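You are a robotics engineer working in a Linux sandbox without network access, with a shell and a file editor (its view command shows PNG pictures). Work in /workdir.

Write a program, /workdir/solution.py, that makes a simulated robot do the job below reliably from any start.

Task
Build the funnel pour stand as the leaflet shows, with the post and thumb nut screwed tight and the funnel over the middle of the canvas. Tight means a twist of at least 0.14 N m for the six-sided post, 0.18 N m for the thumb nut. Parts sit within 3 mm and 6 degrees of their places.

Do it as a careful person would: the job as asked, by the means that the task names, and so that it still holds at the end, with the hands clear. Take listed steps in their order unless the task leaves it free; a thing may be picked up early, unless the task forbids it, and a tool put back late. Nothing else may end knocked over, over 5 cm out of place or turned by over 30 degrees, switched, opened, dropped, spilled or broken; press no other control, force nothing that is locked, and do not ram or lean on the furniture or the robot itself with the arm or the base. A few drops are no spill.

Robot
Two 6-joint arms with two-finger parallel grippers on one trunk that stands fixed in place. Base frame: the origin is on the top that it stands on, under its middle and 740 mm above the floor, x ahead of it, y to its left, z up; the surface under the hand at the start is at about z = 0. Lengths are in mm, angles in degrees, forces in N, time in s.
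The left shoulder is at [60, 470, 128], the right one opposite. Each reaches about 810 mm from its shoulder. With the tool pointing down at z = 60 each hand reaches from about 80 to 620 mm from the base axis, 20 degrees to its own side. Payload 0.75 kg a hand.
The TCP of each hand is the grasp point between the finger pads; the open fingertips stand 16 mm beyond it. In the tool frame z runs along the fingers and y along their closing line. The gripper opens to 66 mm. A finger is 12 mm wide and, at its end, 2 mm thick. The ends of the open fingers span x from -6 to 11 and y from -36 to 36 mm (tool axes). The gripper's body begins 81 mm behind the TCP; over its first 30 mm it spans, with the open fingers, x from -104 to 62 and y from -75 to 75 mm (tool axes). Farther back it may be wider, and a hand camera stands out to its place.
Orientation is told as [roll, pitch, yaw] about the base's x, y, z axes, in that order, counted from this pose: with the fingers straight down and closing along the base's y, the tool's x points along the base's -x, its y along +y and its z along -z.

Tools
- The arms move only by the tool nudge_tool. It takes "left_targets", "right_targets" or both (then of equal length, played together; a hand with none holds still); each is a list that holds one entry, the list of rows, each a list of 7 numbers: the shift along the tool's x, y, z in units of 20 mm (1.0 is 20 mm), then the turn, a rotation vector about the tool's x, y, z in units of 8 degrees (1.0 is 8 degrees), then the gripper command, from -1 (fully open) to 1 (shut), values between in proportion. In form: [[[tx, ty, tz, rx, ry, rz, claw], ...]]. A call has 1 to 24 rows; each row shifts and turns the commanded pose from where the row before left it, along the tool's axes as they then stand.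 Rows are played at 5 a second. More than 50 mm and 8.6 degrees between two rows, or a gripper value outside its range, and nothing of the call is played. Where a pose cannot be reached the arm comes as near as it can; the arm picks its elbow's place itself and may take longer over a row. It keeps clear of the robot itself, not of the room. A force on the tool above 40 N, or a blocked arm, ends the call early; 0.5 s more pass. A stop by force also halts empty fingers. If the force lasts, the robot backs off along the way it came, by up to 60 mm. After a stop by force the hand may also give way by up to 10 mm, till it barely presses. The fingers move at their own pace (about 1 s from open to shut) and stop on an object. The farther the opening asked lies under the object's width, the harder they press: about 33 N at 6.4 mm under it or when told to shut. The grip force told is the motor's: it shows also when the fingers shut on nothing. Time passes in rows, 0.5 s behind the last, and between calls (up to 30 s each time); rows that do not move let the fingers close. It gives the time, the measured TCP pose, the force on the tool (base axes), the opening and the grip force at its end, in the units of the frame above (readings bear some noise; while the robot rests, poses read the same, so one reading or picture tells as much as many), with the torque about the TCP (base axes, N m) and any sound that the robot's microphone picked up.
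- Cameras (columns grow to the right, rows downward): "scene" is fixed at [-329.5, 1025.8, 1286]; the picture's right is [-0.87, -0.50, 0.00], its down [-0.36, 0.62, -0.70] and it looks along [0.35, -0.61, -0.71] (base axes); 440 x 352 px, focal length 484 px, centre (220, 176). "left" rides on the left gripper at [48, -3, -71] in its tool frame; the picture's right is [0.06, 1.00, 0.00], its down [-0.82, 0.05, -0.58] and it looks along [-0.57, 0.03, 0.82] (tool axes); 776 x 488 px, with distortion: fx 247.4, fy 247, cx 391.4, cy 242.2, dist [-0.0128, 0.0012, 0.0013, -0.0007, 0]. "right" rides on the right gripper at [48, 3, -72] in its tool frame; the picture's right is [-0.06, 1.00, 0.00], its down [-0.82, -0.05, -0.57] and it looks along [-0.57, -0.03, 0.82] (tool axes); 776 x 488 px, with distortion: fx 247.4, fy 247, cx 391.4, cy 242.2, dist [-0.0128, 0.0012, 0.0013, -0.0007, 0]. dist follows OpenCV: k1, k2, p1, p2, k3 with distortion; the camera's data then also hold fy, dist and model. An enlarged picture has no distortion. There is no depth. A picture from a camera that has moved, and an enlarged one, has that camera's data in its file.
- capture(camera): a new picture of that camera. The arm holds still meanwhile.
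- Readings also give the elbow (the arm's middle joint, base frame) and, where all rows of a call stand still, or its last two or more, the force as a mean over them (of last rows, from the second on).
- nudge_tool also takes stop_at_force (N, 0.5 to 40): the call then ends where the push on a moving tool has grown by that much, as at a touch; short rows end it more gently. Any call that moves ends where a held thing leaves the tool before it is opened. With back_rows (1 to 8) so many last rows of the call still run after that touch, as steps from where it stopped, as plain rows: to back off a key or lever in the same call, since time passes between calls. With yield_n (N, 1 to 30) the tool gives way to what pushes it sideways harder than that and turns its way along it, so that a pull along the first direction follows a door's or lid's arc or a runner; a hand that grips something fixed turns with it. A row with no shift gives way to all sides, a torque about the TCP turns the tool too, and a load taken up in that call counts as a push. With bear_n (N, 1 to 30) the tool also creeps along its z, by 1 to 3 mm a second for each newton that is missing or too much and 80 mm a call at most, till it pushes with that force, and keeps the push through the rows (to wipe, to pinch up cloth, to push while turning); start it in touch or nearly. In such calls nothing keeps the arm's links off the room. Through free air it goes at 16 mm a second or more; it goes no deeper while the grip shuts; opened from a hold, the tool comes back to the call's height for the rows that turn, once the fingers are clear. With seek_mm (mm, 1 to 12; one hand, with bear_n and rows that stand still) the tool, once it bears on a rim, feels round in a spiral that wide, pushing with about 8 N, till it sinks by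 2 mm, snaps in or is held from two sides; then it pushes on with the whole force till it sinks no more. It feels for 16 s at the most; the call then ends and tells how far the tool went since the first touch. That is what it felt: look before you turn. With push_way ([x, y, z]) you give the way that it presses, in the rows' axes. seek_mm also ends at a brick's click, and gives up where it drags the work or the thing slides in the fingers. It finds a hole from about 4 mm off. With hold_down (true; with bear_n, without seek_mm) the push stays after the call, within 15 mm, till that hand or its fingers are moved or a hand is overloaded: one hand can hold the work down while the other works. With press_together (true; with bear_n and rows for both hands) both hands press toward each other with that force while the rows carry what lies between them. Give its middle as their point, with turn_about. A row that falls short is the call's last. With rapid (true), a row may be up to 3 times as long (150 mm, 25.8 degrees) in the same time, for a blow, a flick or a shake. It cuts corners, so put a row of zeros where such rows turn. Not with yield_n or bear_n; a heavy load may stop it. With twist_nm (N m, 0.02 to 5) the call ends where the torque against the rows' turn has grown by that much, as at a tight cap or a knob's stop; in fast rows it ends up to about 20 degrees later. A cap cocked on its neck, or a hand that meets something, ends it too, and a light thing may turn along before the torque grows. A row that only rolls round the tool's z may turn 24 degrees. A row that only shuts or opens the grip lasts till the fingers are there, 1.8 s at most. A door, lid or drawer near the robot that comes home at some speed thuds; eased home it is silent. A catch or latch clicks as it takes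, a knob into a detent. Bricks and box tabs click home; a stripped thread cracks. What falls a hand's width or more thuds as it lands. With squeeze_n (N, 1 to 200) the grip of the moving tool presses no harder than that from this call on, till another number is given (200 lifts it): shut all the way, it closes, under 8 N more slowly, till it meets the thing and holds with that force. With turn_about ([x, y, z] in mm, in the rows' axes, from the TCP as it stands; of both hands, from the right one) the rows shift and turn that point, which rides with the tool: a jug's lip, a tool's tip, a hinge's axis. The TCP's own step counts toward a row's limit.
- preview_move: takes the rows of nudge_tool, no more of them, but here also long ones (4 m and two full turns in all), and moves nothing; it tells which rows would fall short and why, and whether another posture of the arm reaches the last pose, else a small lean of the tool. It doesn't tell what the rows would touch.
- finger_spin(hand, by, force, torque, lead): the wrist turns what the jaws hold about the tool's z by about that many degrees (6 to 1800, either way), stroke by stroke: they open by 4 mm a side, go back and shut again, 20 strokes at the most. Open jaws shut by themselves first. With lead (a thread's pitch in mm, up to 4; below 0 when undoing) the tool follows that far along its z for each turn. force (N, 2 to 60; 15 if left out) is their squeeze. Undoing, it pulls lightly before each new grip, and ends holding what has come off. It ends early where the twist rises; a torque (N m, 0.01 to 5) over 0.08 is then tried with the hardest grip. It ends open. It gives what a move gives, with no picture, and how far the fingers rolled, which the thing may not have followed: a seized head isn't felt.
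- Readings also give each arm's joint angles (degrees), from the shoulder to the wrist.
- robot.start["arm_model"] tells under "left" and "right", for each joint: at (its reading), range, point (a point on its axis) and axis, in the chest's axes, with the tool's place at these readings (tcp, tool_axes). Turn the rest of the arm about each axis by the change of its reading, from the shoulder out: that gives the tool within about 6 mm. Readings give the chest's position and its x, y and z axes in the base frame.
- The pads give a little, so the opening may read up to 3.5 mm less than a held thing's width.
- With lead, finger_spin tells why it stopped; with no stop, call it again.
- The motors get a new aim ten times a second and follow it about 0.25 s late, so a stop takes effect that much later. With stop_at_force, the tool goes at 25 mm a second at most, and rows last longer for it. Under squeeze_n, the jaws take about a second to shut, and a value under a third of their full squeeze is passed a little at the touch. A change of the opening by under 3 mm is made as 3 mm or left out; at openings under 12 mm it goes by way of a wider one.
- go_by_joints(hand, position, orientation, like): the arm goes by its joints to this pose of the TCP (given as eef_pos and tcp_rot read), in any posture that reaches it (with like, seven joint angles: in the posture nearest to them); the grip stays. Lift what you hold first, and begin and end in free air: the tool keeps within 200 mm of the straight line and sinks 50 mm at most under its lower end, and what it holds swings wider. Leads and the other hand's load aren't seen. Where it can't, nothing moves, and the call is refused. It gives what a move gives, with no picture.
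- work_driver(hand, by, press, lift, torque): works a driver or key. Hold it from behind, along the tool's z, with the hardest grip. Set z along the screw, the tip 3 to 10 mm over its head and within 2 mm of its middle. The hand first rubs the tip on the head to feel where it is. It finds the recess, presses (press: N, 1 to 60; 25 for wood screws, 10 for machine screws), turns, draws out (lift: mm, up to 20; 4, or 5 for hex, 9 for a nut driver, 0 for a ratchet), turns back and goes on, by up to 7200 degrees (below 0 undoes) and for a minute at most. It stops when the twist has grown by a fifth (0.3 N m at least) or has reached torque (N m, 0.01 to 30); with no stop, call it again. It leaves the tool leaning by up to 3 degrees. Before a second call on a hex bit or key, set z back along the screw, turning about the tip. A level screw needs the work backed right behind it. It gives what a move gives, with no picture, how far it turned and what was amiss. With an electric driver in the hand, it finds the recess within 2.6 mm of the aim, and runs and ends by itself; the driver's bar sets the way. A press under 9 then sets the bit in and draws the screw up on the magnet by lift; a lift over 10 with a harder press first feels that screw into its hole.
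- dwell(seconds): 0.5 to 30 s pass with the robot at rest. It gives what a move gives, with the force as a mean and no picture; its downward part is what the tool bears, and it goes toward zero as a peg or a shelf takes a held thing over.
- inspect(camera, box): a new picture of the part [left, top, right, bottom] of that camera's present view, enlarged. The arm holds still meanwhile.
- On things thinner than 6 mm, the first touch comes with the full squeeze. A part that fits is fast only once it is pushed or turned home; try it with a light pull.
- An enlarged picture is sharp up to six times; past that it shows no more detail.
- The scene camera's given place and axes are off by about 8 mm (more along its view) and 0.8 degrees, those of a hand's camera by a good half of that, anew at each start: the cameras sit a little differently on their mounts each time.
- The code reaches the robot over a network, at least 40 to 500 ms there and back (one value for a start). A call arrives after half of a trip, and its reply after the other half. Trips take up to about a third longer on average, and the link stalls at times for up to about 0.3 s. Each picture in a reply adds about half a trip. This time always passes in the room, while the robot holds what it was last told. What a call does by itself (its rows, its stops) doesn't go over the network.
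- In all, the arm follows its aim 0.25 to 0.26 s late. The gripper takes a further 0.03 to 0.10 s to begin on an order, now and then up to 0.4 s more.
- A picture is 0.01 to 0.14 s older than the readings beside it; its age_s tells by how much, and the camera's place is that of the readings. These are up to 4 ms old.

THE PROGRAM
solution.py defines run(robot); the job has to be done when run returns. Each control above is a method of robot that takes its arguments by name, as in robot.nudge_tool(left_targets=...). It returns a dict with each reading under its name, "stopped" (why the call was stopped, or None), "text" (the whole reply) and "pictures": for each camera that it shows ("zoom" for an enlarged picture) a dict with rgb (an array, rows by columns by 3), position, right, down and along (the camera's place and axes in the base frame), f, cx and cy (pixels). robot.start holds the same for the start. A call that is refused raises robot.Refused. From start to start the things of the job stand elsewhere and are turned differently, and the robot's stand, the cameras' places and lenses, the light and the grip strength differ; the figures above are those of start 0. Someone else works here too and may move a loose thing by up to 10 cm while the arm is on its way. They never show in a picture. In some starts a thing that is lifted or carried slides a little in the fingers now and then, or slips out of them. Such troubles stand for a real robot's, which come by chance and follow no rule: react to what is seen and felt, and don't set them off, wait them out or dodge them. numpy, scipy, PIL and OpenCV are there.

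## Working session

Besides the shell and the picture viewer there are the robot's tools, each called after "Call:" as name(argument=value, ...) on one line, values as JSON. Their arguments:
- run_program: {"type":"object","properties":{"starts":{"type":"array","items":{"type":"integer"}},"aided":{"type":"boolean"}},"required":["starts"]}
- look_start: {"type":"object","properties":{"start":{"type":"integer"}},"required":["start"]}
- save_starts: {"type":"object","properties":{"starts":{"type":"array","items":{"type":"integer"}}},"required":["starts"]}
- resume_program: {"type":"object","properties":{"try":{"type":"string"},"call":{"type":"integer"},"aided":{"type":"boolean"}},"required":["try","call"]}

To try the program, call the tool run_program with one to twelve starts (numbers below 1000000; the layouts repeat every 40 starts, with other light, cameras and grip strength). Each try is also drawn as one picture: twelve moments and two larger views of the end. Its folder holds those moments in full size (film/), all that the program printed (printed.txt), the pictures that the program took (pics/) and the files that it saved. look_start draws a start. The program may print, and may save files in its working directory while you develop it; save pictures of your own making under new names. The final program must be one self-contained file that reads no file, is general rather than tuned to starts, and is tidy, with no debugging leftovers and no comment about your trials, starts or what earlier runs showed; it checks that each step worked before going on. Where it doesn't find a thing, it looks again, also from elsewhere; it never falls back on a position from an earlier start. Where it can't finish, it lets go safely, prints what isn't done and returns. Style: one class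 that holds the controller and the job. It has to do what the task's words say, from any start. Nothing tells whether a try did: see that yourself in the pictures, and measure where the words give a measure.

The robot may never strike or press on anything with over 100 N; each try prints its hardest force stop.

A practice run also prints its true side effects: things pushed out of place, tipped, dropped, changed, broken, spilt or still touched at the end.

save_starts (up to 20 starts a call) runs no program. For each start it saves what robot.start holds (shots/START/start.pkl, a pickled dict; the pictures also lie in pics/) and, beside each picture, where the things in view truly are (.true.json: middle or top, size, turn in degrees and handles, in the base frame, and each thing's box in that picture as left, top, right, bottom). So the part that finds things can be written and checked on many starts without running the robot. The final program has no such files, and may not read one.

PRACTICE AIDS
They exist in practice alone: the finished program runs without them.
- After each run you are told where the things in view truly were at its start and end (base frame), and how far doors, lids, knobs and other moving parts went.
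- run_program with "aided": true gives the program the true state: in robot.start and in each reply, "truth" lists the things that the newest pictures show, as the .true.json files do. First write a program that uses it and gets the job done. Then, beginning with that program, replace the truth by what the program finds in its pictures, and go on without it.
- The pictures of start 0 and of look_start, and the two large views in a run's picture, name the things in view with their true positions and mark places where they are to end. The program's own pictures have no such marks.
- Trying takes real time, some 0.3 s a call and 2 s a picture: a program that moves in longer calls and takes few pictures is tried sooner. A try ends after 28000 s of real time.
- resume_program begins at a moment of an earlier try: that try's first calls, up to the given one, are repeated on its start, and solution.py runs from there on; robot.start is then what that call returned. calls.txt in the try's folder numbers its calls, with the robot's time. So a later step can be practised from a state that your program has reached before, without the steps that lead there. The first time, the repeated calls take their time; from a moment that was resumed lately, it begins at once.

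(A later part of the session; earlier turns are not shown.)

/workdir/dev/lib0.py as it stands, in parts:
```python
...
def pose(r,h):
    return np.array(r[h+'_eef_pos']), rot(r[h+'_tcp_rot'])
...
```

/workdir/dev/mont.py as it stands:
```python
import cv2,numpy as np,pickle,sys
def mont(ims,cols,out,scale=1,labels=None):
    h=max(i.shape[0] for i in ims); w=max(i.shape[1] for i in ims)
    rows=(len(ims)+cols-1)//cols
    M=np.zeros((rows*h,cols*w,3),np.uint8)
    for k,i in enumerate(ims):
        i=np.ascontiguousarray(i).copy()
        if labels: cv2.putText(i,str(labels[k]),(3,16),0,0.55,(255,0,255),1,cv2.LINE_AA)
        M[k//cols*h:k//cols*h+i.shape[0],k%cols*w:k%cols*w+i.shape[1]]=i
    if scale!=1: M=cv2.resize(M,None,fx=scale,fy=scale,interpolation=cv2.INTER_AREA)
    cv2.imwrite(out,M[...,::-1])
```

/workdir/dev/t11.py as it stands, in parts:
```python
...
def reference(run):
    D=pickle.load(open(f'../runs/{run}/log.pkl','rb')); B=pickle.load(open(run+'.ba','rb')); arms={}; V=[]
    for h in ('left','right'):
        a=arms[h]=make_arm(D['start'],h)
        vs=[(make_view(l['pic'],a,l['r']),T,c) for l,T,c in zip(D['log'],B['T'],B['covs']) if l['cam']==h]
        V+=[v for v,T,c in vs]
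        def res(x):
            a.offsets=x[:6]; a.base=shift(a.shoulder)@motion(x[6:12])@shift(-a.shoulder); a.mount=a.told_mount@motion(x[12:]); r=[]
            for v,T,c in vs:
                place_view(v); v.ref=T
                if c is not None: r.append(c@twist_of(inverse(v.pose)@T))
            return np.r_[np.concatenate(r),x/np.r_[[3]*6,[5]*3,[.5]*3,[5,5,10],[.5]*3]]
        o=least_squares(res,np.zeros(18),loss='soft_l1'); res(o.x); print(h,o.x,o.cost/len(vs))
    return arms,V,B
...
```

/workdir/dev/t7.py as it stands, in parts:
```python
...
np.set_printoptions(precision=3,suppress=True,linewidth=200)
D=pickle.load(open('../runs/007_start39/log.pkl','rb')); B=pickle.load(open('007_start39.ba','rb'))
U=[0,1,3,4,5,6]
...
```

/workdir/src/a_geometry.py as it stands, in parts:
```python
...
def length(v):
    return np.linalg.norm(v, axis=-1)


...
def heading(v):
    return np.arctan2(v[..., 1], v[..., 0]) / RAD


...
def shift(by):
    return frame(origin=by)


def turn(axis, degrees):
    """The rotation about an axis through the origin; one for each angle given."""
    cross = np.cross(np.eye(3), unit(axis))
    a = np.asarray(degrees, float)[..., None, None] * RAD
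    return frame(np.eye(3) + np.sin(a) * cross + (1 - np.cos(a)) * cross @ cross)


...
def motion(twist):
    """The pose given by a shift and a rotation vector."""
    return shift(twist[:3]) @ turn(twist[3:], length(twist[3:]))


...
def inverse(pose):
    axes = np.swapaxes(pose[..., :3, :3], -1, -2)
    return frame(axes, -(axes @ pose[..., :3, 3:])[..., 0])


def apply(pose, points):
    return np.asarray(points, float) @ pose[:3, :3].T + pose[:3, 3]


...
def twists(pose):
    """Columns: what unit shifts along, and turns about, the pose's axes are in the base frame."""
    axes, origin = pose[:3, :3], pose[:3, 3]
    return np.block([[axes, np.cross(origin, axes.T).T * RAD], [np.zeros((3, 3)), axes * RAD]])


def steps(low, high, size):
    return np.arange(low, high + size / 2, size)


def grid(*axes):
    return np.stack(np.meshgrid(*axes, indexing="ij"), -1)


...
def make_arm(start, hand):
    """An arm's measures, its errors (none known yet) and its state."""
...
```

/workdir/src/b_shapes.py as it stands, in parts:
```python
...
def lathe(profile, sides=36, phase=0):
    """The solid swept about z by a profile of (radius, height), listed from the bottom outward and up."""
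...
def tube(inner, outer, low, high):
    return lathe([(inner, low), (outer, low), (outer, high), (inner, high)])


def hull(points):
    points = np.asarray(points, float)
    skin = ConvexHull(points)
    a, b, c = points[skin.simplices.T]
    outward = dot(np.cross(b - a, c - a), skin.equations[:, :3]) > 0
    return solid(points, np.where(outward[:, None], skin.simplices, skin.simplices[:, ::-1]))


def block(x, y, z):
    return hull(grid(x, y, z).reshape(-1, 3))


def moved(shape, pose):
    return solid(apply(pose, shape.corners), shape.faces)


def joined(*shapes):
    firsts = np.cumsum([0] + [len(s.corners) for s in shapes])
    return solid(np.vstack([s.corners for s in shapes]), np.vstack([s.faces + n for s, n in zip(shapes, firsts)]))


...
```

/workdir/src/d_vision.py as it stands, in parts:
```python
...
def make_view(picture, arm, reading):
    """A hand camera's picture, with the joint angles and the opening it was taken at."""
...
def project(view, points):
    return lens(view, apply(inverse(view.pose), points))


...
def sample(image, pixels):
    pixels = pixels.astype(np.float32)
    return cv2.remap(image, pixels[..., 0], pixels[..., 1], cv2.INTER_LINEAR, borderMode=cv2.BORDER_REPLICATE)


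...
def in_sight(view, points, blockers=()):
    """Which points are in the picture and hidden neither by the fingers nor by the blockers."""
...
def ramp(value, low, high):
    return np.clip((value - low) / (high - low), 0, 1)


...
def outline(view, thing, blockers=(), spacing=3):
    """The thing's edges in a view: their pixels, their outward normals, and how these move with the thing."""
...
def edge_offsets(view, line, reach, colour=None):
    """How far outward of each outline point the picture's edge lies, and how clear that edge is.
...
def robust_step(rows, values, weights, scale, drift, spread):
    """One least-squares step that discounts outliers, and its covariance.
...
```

View /workdir/pics/a.png

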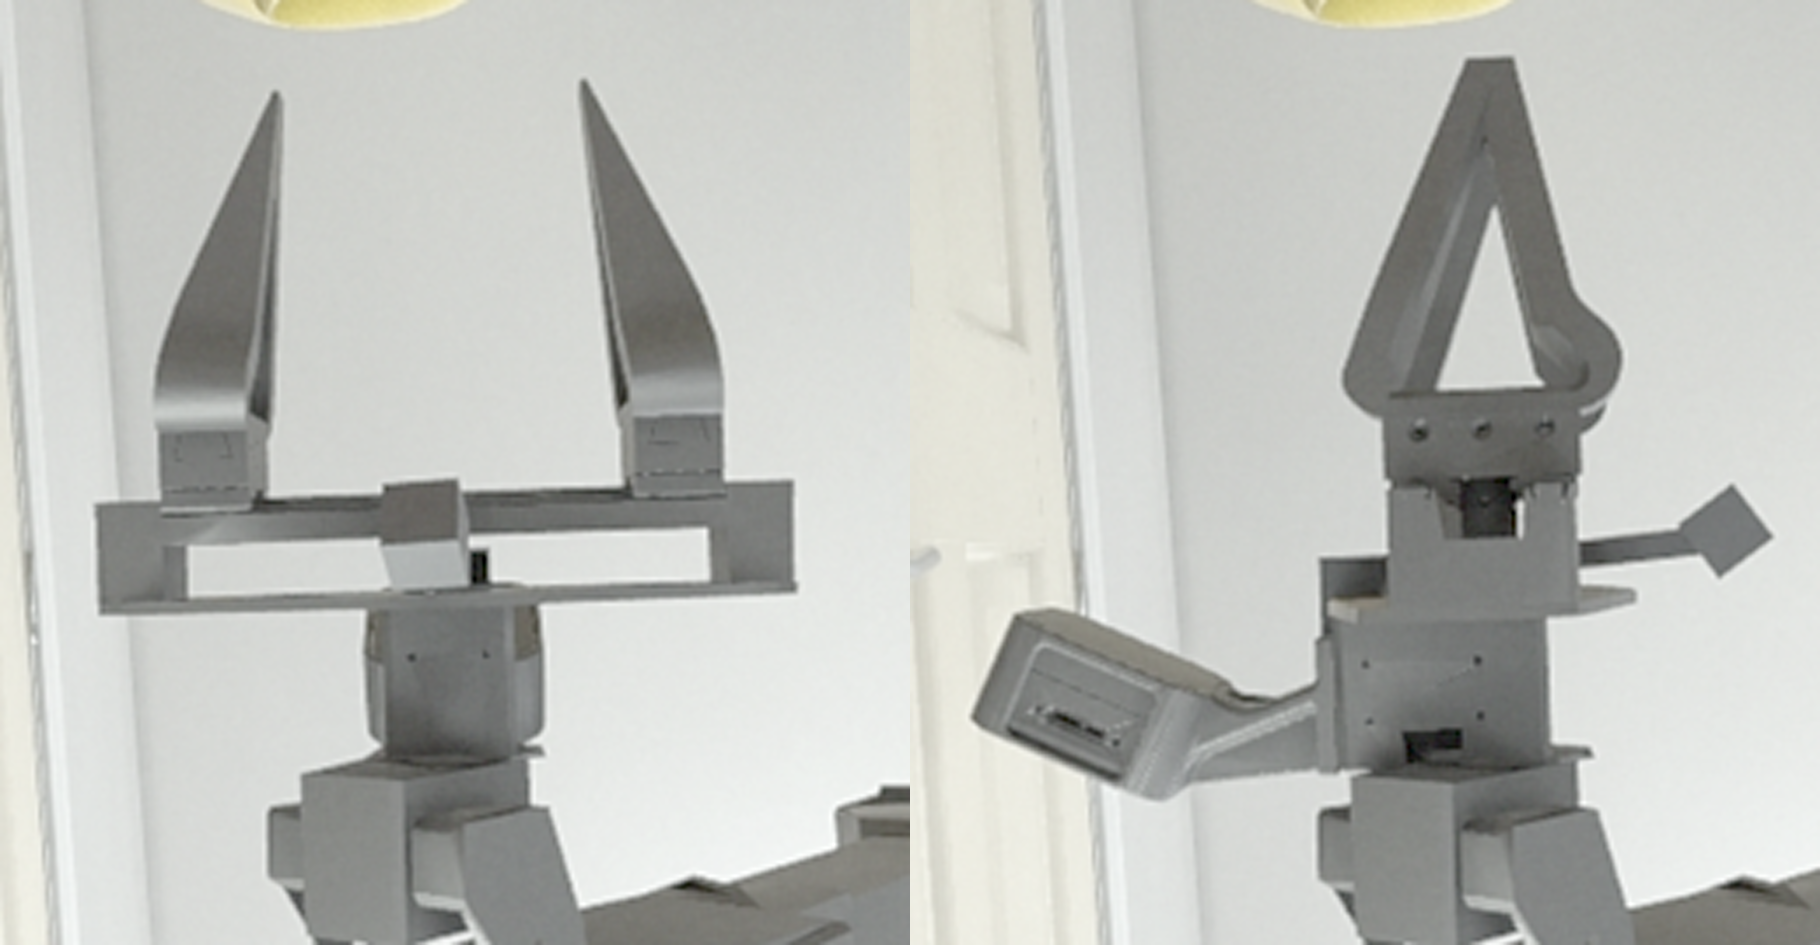

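```bash
cd /workdir/dev; cat > build.py <<'E'
import glob,sys,types
def files(): return sorted(glob.glob('/workdir/src/[a-z]_*.py'))
def source(): return ''.join(open(f).read() for f in files())
def load():
    m=types.ModuleType('sol'); sys.modules['sol']=m; text=source()
    import linecache; name='/workdir/dev/_sol.py'; linecache.cache[name]=(len(text),None,text.splitlines(True),name)
    exec(compile(text,name,'exec'),m.__dict__)
    return m
if __name__=='__main__': open('/workdir/solution.py','w').write(source())
E
cat > S.py <<'E'
import build,pickle,sys,time,glob,os
sol=build.load(); globals().update({k:v for k,v in sol.__dict__.items() if not k.startswith('__')})
from mont import mont
np.set_printoptions(precision=2,suppress=True,linewidth=200)
def draw(v,things,scale=1,box=None,gamma=1,blockers=None,col=(0,255,0)):
    im=(255*(v.rgb/255.)**gamma).astype(np.uint8); o=np.zeros(2)
    if box is not None:
        x0,y0,x1,y1=[int(b) for b in box]; o=np.array([x0,y0]); im=cv2.warpAffine(im,np.array([[1.,0,-x0],[0,1,-y0]]),(x1-x0,y1-y0))
    im=cv2.resize(im,None,fx=scale,fy=scale,interpolation=cv2.INTER_CUBIC)
    for t in things:
        l=outline(v,t,things if blockers is None else blockers,5/scale)
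        for u in (l.pixels-o+.5)*scale-.5: cv2.circle(im,tuple(np.round(u*16).astype(int).tolist()),12,col,-1,cv2.LINE_AA,4)
    return im
def around(v,t,scale_to=380,margin=1.25,things=None,gamma=1,blockers=None):
    c=apply(t.pose,t.shape.middle); u=project(v,c); r=max(8,int(margin*t.shape.radius*v.focus[0]/length(c-v.eye)))
    im=draw(v,things or [t],scale_to/(2*r),[u[0]-r,u[1]-r,int(u[0]-r)+2*r,int(u[1]-r)+2*r],gamma,blockers)
    return im[:scale_to,:scale_to]
E
sed -i '1s/.*/from S import */' t11.py; python3 t11.py
```

```text
left [  0.53   0.29   0.07  -1.8   -3.5    3.49 -11.68   2.02   1.27  -0.21  -0.2    0.01   1.21   0.42  -1.77  -0.39  -0.23  -0.08] 2.174955465086907
right [ 1.04  0.2  -0.19 -3.29 -0.3   3.19 -1.59  2.26  0.34 -0.19 -0.03  0.03  1.31 -1.67  3.52 -0.3   0.25  0.24] 1.52340306091131
pan floor 8.681925689196621 70
left [ -0.56   0.23  -0.03   1.8    0.17  -5.5    0.57  -1.54   0.11   0.06  -0.31  -0.02  -2.    -0.25 -14.09   0.4    0.25   0.09] 0.8005594828487463
right [ 0.29  0.14 -0.1  -1.22 -0.1  -3.46 -0.98  1.07  0.12 -0.02 -0.02  0.01 -0.07  0.84 -5.73  0.16  0.07 -0.03] 1.0365237028165897
pan floor 8.485564415619507 68
```

View /workdir/pics/a.png

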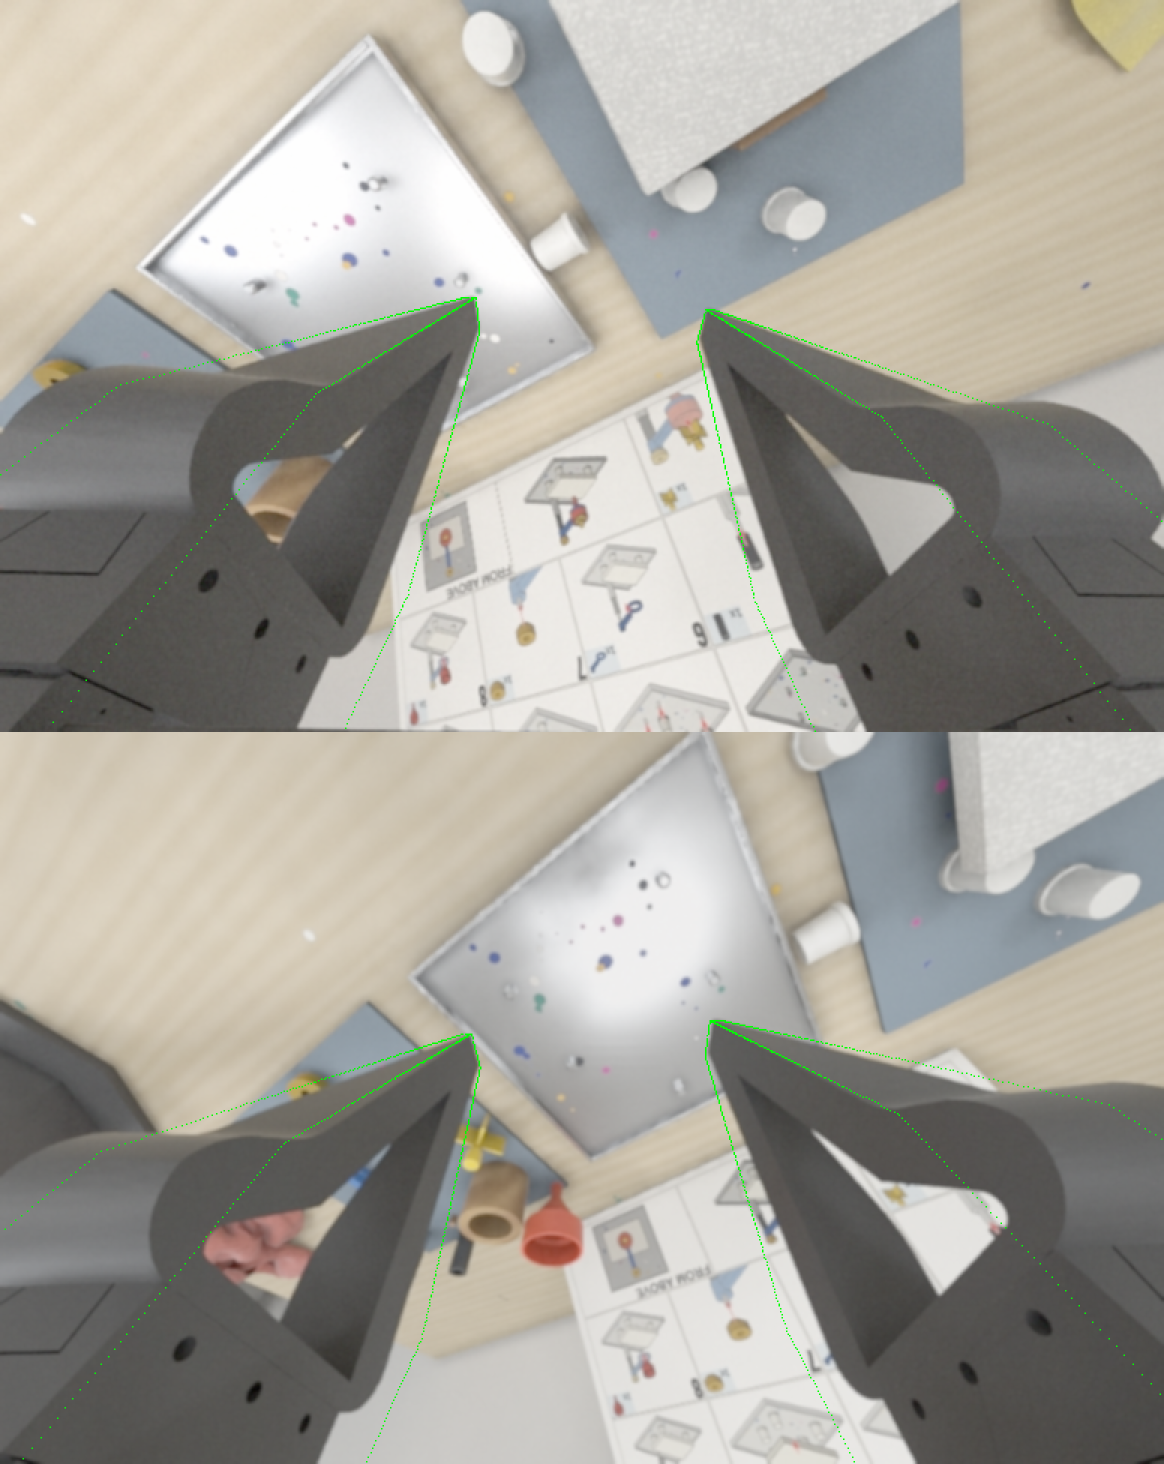

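```bash
cd /workdir/src; cat > c_parts.py <<'E'


# ---------------------------------------------------------------- the things of the job

FINGER = hull([(x, y, z) for z, xs, ys in ((16.5, (-3, 8), (0, 2.5)), (-44, (-27, 29), (3, 26)), (-81, (-22, 27), (5, 26)))
               for x in xs for y in ys])
FINGERS = [(side, hull(FINGER.corners * [1, side, 1])) for side in (1, -1)]
BOARD = block((-125, 125), (-110, 110), (0, 6))
COLOURS = {
    "board": lambda red, blue, light: ramp(blue - red, -0.3, 0.2),
}
E
cd ../dev; cat > M.py <<'E'
from S import *
def views(run,cal):
    D=pickle.load(open(f'../runs/{run}/log.pkl','rb')); C=pickle.load(open(cal+'.cal','rb')); arms={}
    for h in C:
        a=arms[h]=make_arm(D['start'],h); a.offsets,a.base,a.mount,a.told_mount=C[h]
    V=[]
    for l in D['log']:
        v=make_view(l['pic'],arms[l['cam']],l['r']); v.zoom=l['box'] is not None; v.tag=l['tag']; V.append(v)
    return V
def fit(t,V,reaches,spread,colour=None,blockers=()):
    start=t.pose.copy(); drift=np.zeros(6); spread=np.array(spread,float)
    for reach in reaches:
        F=shift(t.pose[:3,3]); A=[];b=[];w=[]
        for v in V:
            l=outline(v,t,blockers); z=v.focus[0]/247; o,c=edge_offsets(v,l,reach*z,colour)
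            A.append(l.wrench@twists(F)/z); b.append(o/z); w.append(c)
        A=np.vstack(A);b=np.concatenate(b);w=np.concatenate(w)
        d,cov=robust_step(A,b,w,reach/4,drift,spread); drift+=d; t.pose=F@motion(d)@inverse(F)@t.pose
    return np.median(abs(b[w>.5])),(w>.5).mean()
E
cat > t12.py <<'E'
from M import *
V=views('005_start39','007_start39'); print([(i,v.tag,round(v.focus[0])) for i,v in enumerate(V) if v.zoom])
W=views('007_start39','007_start39')
pan=Record(shape=lathe([(0,0),(110*2**.5,0),(110*2**.5,16),(108*2**.5,16),(108*2**.5,8),(0,8)],4,45),pose=shift([305,10,0])@turn(Z,-90))
pins=[]
for p,top in [((-62,18),20),((62,18),20),((-62,-57),20),((62,-57),20),((0,86),22)]:
    t=Record(shape=lathe([(0,8),(4,8),(4,top-1.2),(2.8,top),(0,top)],24),pose=pan.pose@shift([*p,0])); pins.append(t)
    vs=[v for v in V+W if length(v.eye-t.pose[:3,3])<260]
    print(len(vs),fit(t,vs,[4,3,2,1.5,1,1],[5,5,3,.01,.01,.01]),apply(inverse(pan.pose),t.pose[:3,3]))
Zs=[v for v in V if v.zoom]
mont([draw(Zs[0],[pan]+pins,1.2),draw(Zs[1],[pan]+pins,1.2),draw(Zs[10],[pan]+pins,1.2),draw(Zs[12],[pan]+pins,1.2)],2,'../pics/a.png')
E
python3 t12.py
```

```text
[(3, 'stud?', 736), (5, 'stud?', 737), (7, 'nut', 734), (9, 'divider', 734), (11, 'divider', 731), (13, 'ring', 363), (15, 'ring', 361), (17, 'post', 412), (19, 'sleeve', 734), (21, 'holder', 612), (23, 'funnel', 612), (25, 'riser', 982), (28, 'canvas', 486)]
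21 (np.float64(0.4509628591735274), np.float64(0.256857855361596)) [-63.12  17.38  -2.83]
19 (np.float64(0.4045839681197485), np.float64(0.18508997429305912)) [62.46 18.78 -0.86]
28 (np.float64(0.6271456507612064), np.float64(0.23214285714285715)) [-61.88 -57.8   -1.51]
36 (np.float64(0.4024965777577608), np.float64(0.25)) [ 62.99 -55.48  -4.47]
11 (np.float64(0.38211857254647785), np.float64(0.20943952802359883)) [-0.34 85.02  3.82]
```

View /workdir/pics/a.png

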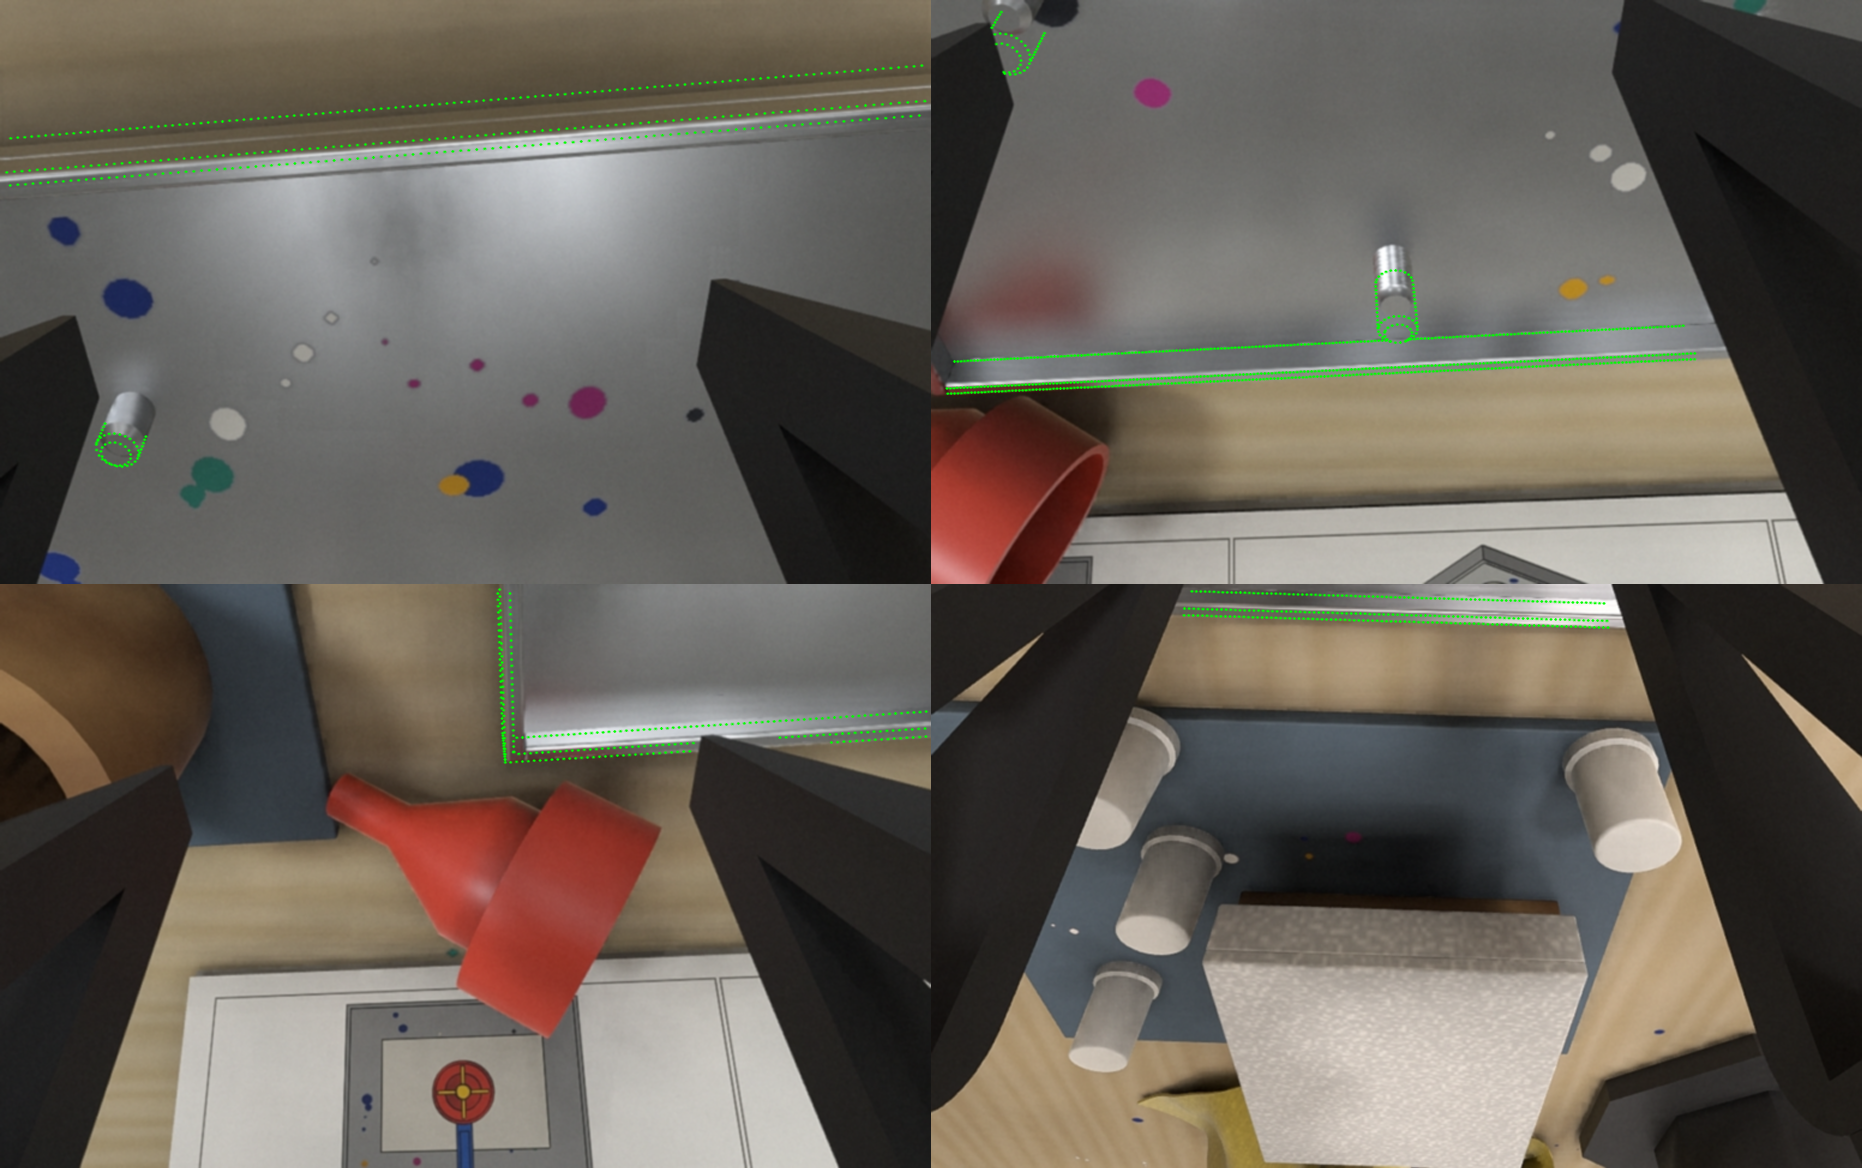

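```bash
cd /workdir/dev; cat > t12.py <<'E'
from M import *
V=views('005_start39','007_start39'); W=views('007_start39','007_start39'); B=pickle.load(open('007_start39.ba','rb'))
P=shift([305,10,0])@turn(Z,-90)
use=[]
for v,T,c in zip(W,B['T'],B['covs']):
    if c is not None: v.pose=T; v.eye=T[:3,3]; v.tool=T@inverse(v.arm.mount); use.append(v)
ims=[];lab=[]
for p in [(-58,14),(58,14),(-58,-54),(58,-54),(0,82)]:
  for z in (8,14,16,18,20,22):
    G=grid(steps(12,-12,-.1),steps(-12,12,.1)); pts=apply(P,np.c_[G[...,1].ravel()+p[0],G[...,0].ravel()+p[1],np.full(G[...,0].size,z)])
    acc=[]
    for v in use:
        c=apply(P,[[*p,z]])
        if length(v.eye-c[0])<300 and in_sight(v,c+[[12,12,0],[-12,12,0],[12,-12,0],[-12,-12,0]]).all():
            s=sample(v.rgb,project(v,pts).reshape(G.shape)).mean(-1); g=np.hypot(*np.gradient(cv2.GaussianBlur(s,(0,0),2))); acc.append(g/(np.percentile(g,97)+.3))
    im=np.mean(acc,0); im=np.repeat(np.clip(im/im.max()*255,0,255).astype(np.uint8)[...,None],3,2); im[120,::4]=im[::4,120]=(255,0,0); ims.append(im); lab.append(f'{p} z{z} n{len(acc)}')
mont(ims,6,'../pics/a.png',1,lab)
E
python3 t12.py
```

```text
(no output)
```

View /workdir/pics/a.png

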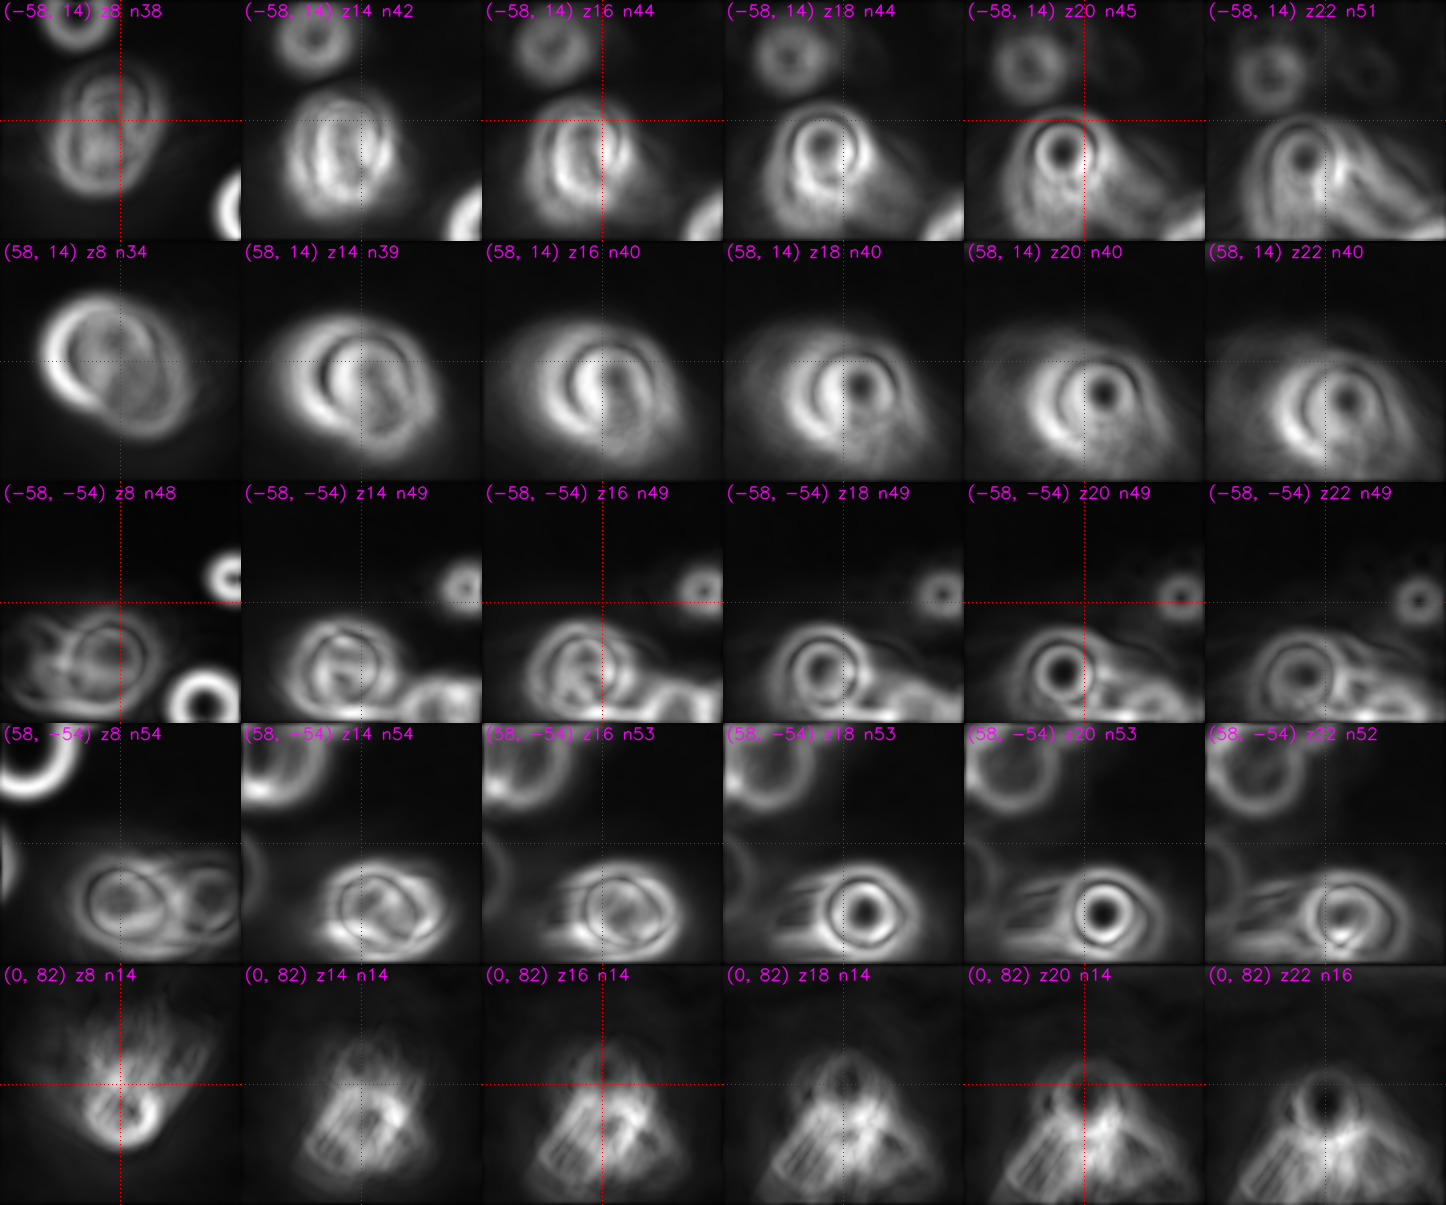

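```bash
cd /workdir/src; cat > c_parts.py <<'E'


# ---------------------------------------------------------------- the things of the job

FINGER = hull([(x, y, z) for z, xs, ys in ((16.5, (-3, 8), (0, 2.5)), (-44, (-27, 29), (3, 26)), (-81, (-22, 27), (5, 26)))
               for x in xs for y in ys])
FINGERS = [(side, hull(FINGER.corners * [1, side, 1])) for side in (1, -1)]
BOARD = block((-125, 125), (-110, 110), (0, 6))
FLOOR = 8
PINS = np.array([(-60, 11, FLOOR), (60, 11, FLOOR), (-60, -61, FLOOR), (60, -61, FLOOR)], float)
STUD = np.array([0, 80, FLOOR], float)
MIDDLE = PINS.mean(0)
PIN_SHAPE = lathe([(0, 0), (4, 0), (4, 10.3), (2.3, 12), (0, 12)], 20)
STUD_SHAPE = lathe([(0, 0), (3.7, 0), (3.7, 13.2), (3, 14), (0, 14)], 20)
TRAY = lathe([(0, 0), (155.6, 0), (155.6, 15), (151.3, 15), (151.3, FLOOR), (0, FLOOR)], 4, 45)
SHAPES = {
    "riser": lathe([(0, 14), (4.3, 14), (4.3, 0), (14, 0), (14, 4), (12, 4), (12, 30), (0, 30)]),
    "canvas": block((-75, 75), (-50, 50), (0, 16)),
    "post": joined(rod(12, 0, 66, 6), lathe([(0, 66), (5, 66), (5, 134), (4, 135), (4, 151), (0, 151)], 20)),
    "sleeve": tube(5.3, 10, 0, 50),
    "ring arm": joined(tube(5.3, 12, 0, 20), moved(tube(20, 28, 0, 10), shift(105 * X)),
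                       block((10, 79), (-7, 7), (0, 10)), block((10, 72), (-4, 4), (10, 20))),
    "nut": joined(lathe([(4, 5), (15, 5), (15, 15), (4, 15)], 12), tube(4, 8, 0, 5)),
    "funnel": lathe([(4, 0), (6, 0), (6, 16), (19.5, 42), (19.5, 50), (28, 50), (28, 74), (25, 74), (25, 53),
                     (17.5, 53), (17.5, 42), (4, 16)]),
    "divider": joined(block((-23.5, 23.5), (-1.5, 1.5), (0, 22)), block((-1.5, 1.5), (-23.5, 23.5), (0, 22)),
                      lathe([(0, 22), (3, 22), (3, 30), (7, 30), (7, 43), (0, 43)], 24)),
}
HOLDER = tube(20, 28, 0, 56)
COLOURS = {
    "board": lambda red, blue, light: ramp(blue - red, -0.3, 0.2),
}
E
cd ../dev; cat > t13.py <<'E'
from M import *
V=views('005_start39','007_start39'); W=views('007_start39','007_start39'); Zs=[v for v in V if v.zoom]
def th(n,c,yaw,tilt=None):
    s=SHAPES.get(n,HOLDER); R=turn(Z,yaw) if tilt is None else tilt@turn(Z,yaw)
    return Record(shape=s,pose=shift(c)@R@shift(-s.middle),name=n)
T=[(th('riser',[358,174,21],0),[11,12]),(th('riser',[352,229,21],0),[11,12]),(th('post',[405,-335,81.5],0),[7,8]),(th('sleeve',[416,-262,31],0),[8,9]),
(th('ring arm',[285,-300,16],180),[5,6,3]),(th('nut',[183,-232,11],0,turn(Y,-29)),[2,5]),(th('divider',[288,-225,27.5],-119),[3,4]),(th('funnel',[439,-111,20],0,turn(Z,62)@turn(Y,66)),[10,1]),(th('holder',[390,-195,34],0),[9,3]),(th('canvas',[275,275,49],90),[11,12])]
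ims=[]
for t,ids in T:
    if t.name=='nut': t.pose=t.pose
    vs=[Zs[i] for i in ids]+[v for v in W if length(v.eye-t.pose[:3,3])<300][::3]
    print(t.name,fit(t,vs,[5,4,3,2,2,1.5,1,1],[5,5,3,10,10,20] if t.name in('nut','funnel') else [5,5,1,.01,.01,10]),apply(t.pose,t.shape.middle),t.pose[:3,2],heading(t.pose[:3,0]))
    for i in ids[:2]: ims.append(around(Zs[i],t,480,1.1,gamma=.7))
mont(ims[:12],4,'../pics/a.png'); mont(ims[12:],4,'../pics/b.png')
E
python3 t13.py
```

```text
riser (np.float64(0.34769946756111586), np.float64(0.8925281473899693)) [358.47 174.21  21.26] [-0. -0.  1.] 3.100936386984707
riser (np.float64(0.3969771342477012), np.float64(0.5825734549138805)) [351.92 229.2   21.65] [-0.  0.  1.] 14.925900026720491
post (np.float64(0.07218579866570767), np.float64(0.7701453104359313)) [ 405.28 -334.92   84.24] [-0.  0.  1.] -0.010982938262305576
sleeve (np.float64(0.17103961845990517), np.float64(0.9655172413793104)) [ 416.15 -261.81   31.72] [-0. -0.  1.] 18.624726498264543
ring arm (np.float64(0.3147271696417224), np.float64(0.763003355704698)) [ 284.4  -299.64   16.4 ] [-0.  0.  1.] 179.90027170831712
nut (np.float64(0.24883440757289274), np.float64(0.9837067209775967)) [ 183.6  -231.53   11.65] [-0.48 -0.02  0.88] 5.607157749699383
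divider (np.float64(0.3454191025149427), np.float64(0.8804500703234881)) [ 288.23 -224.73   26.92] [-0.  0.  1.] -118.47025010089038
funnel (np.float64(0.2369927694782474), np.float64(0.9596059113300492)) [ 438.61 -110.53   21.04] [0.33 0.85 0.4 ] 63.90756059151736
holder (np.float64(0.4071306072314034), np.float64(0.7402482269503546)) [ 388.27 -194.47   37.18] [-0. -0.  1.] 11.045950252180948
canvas (np.float64(0.3604153221388626), np.float64(0.9320388349514563)) [274.84 275.13  49.52] [0. 0. 1.] 90.09150234555227
```

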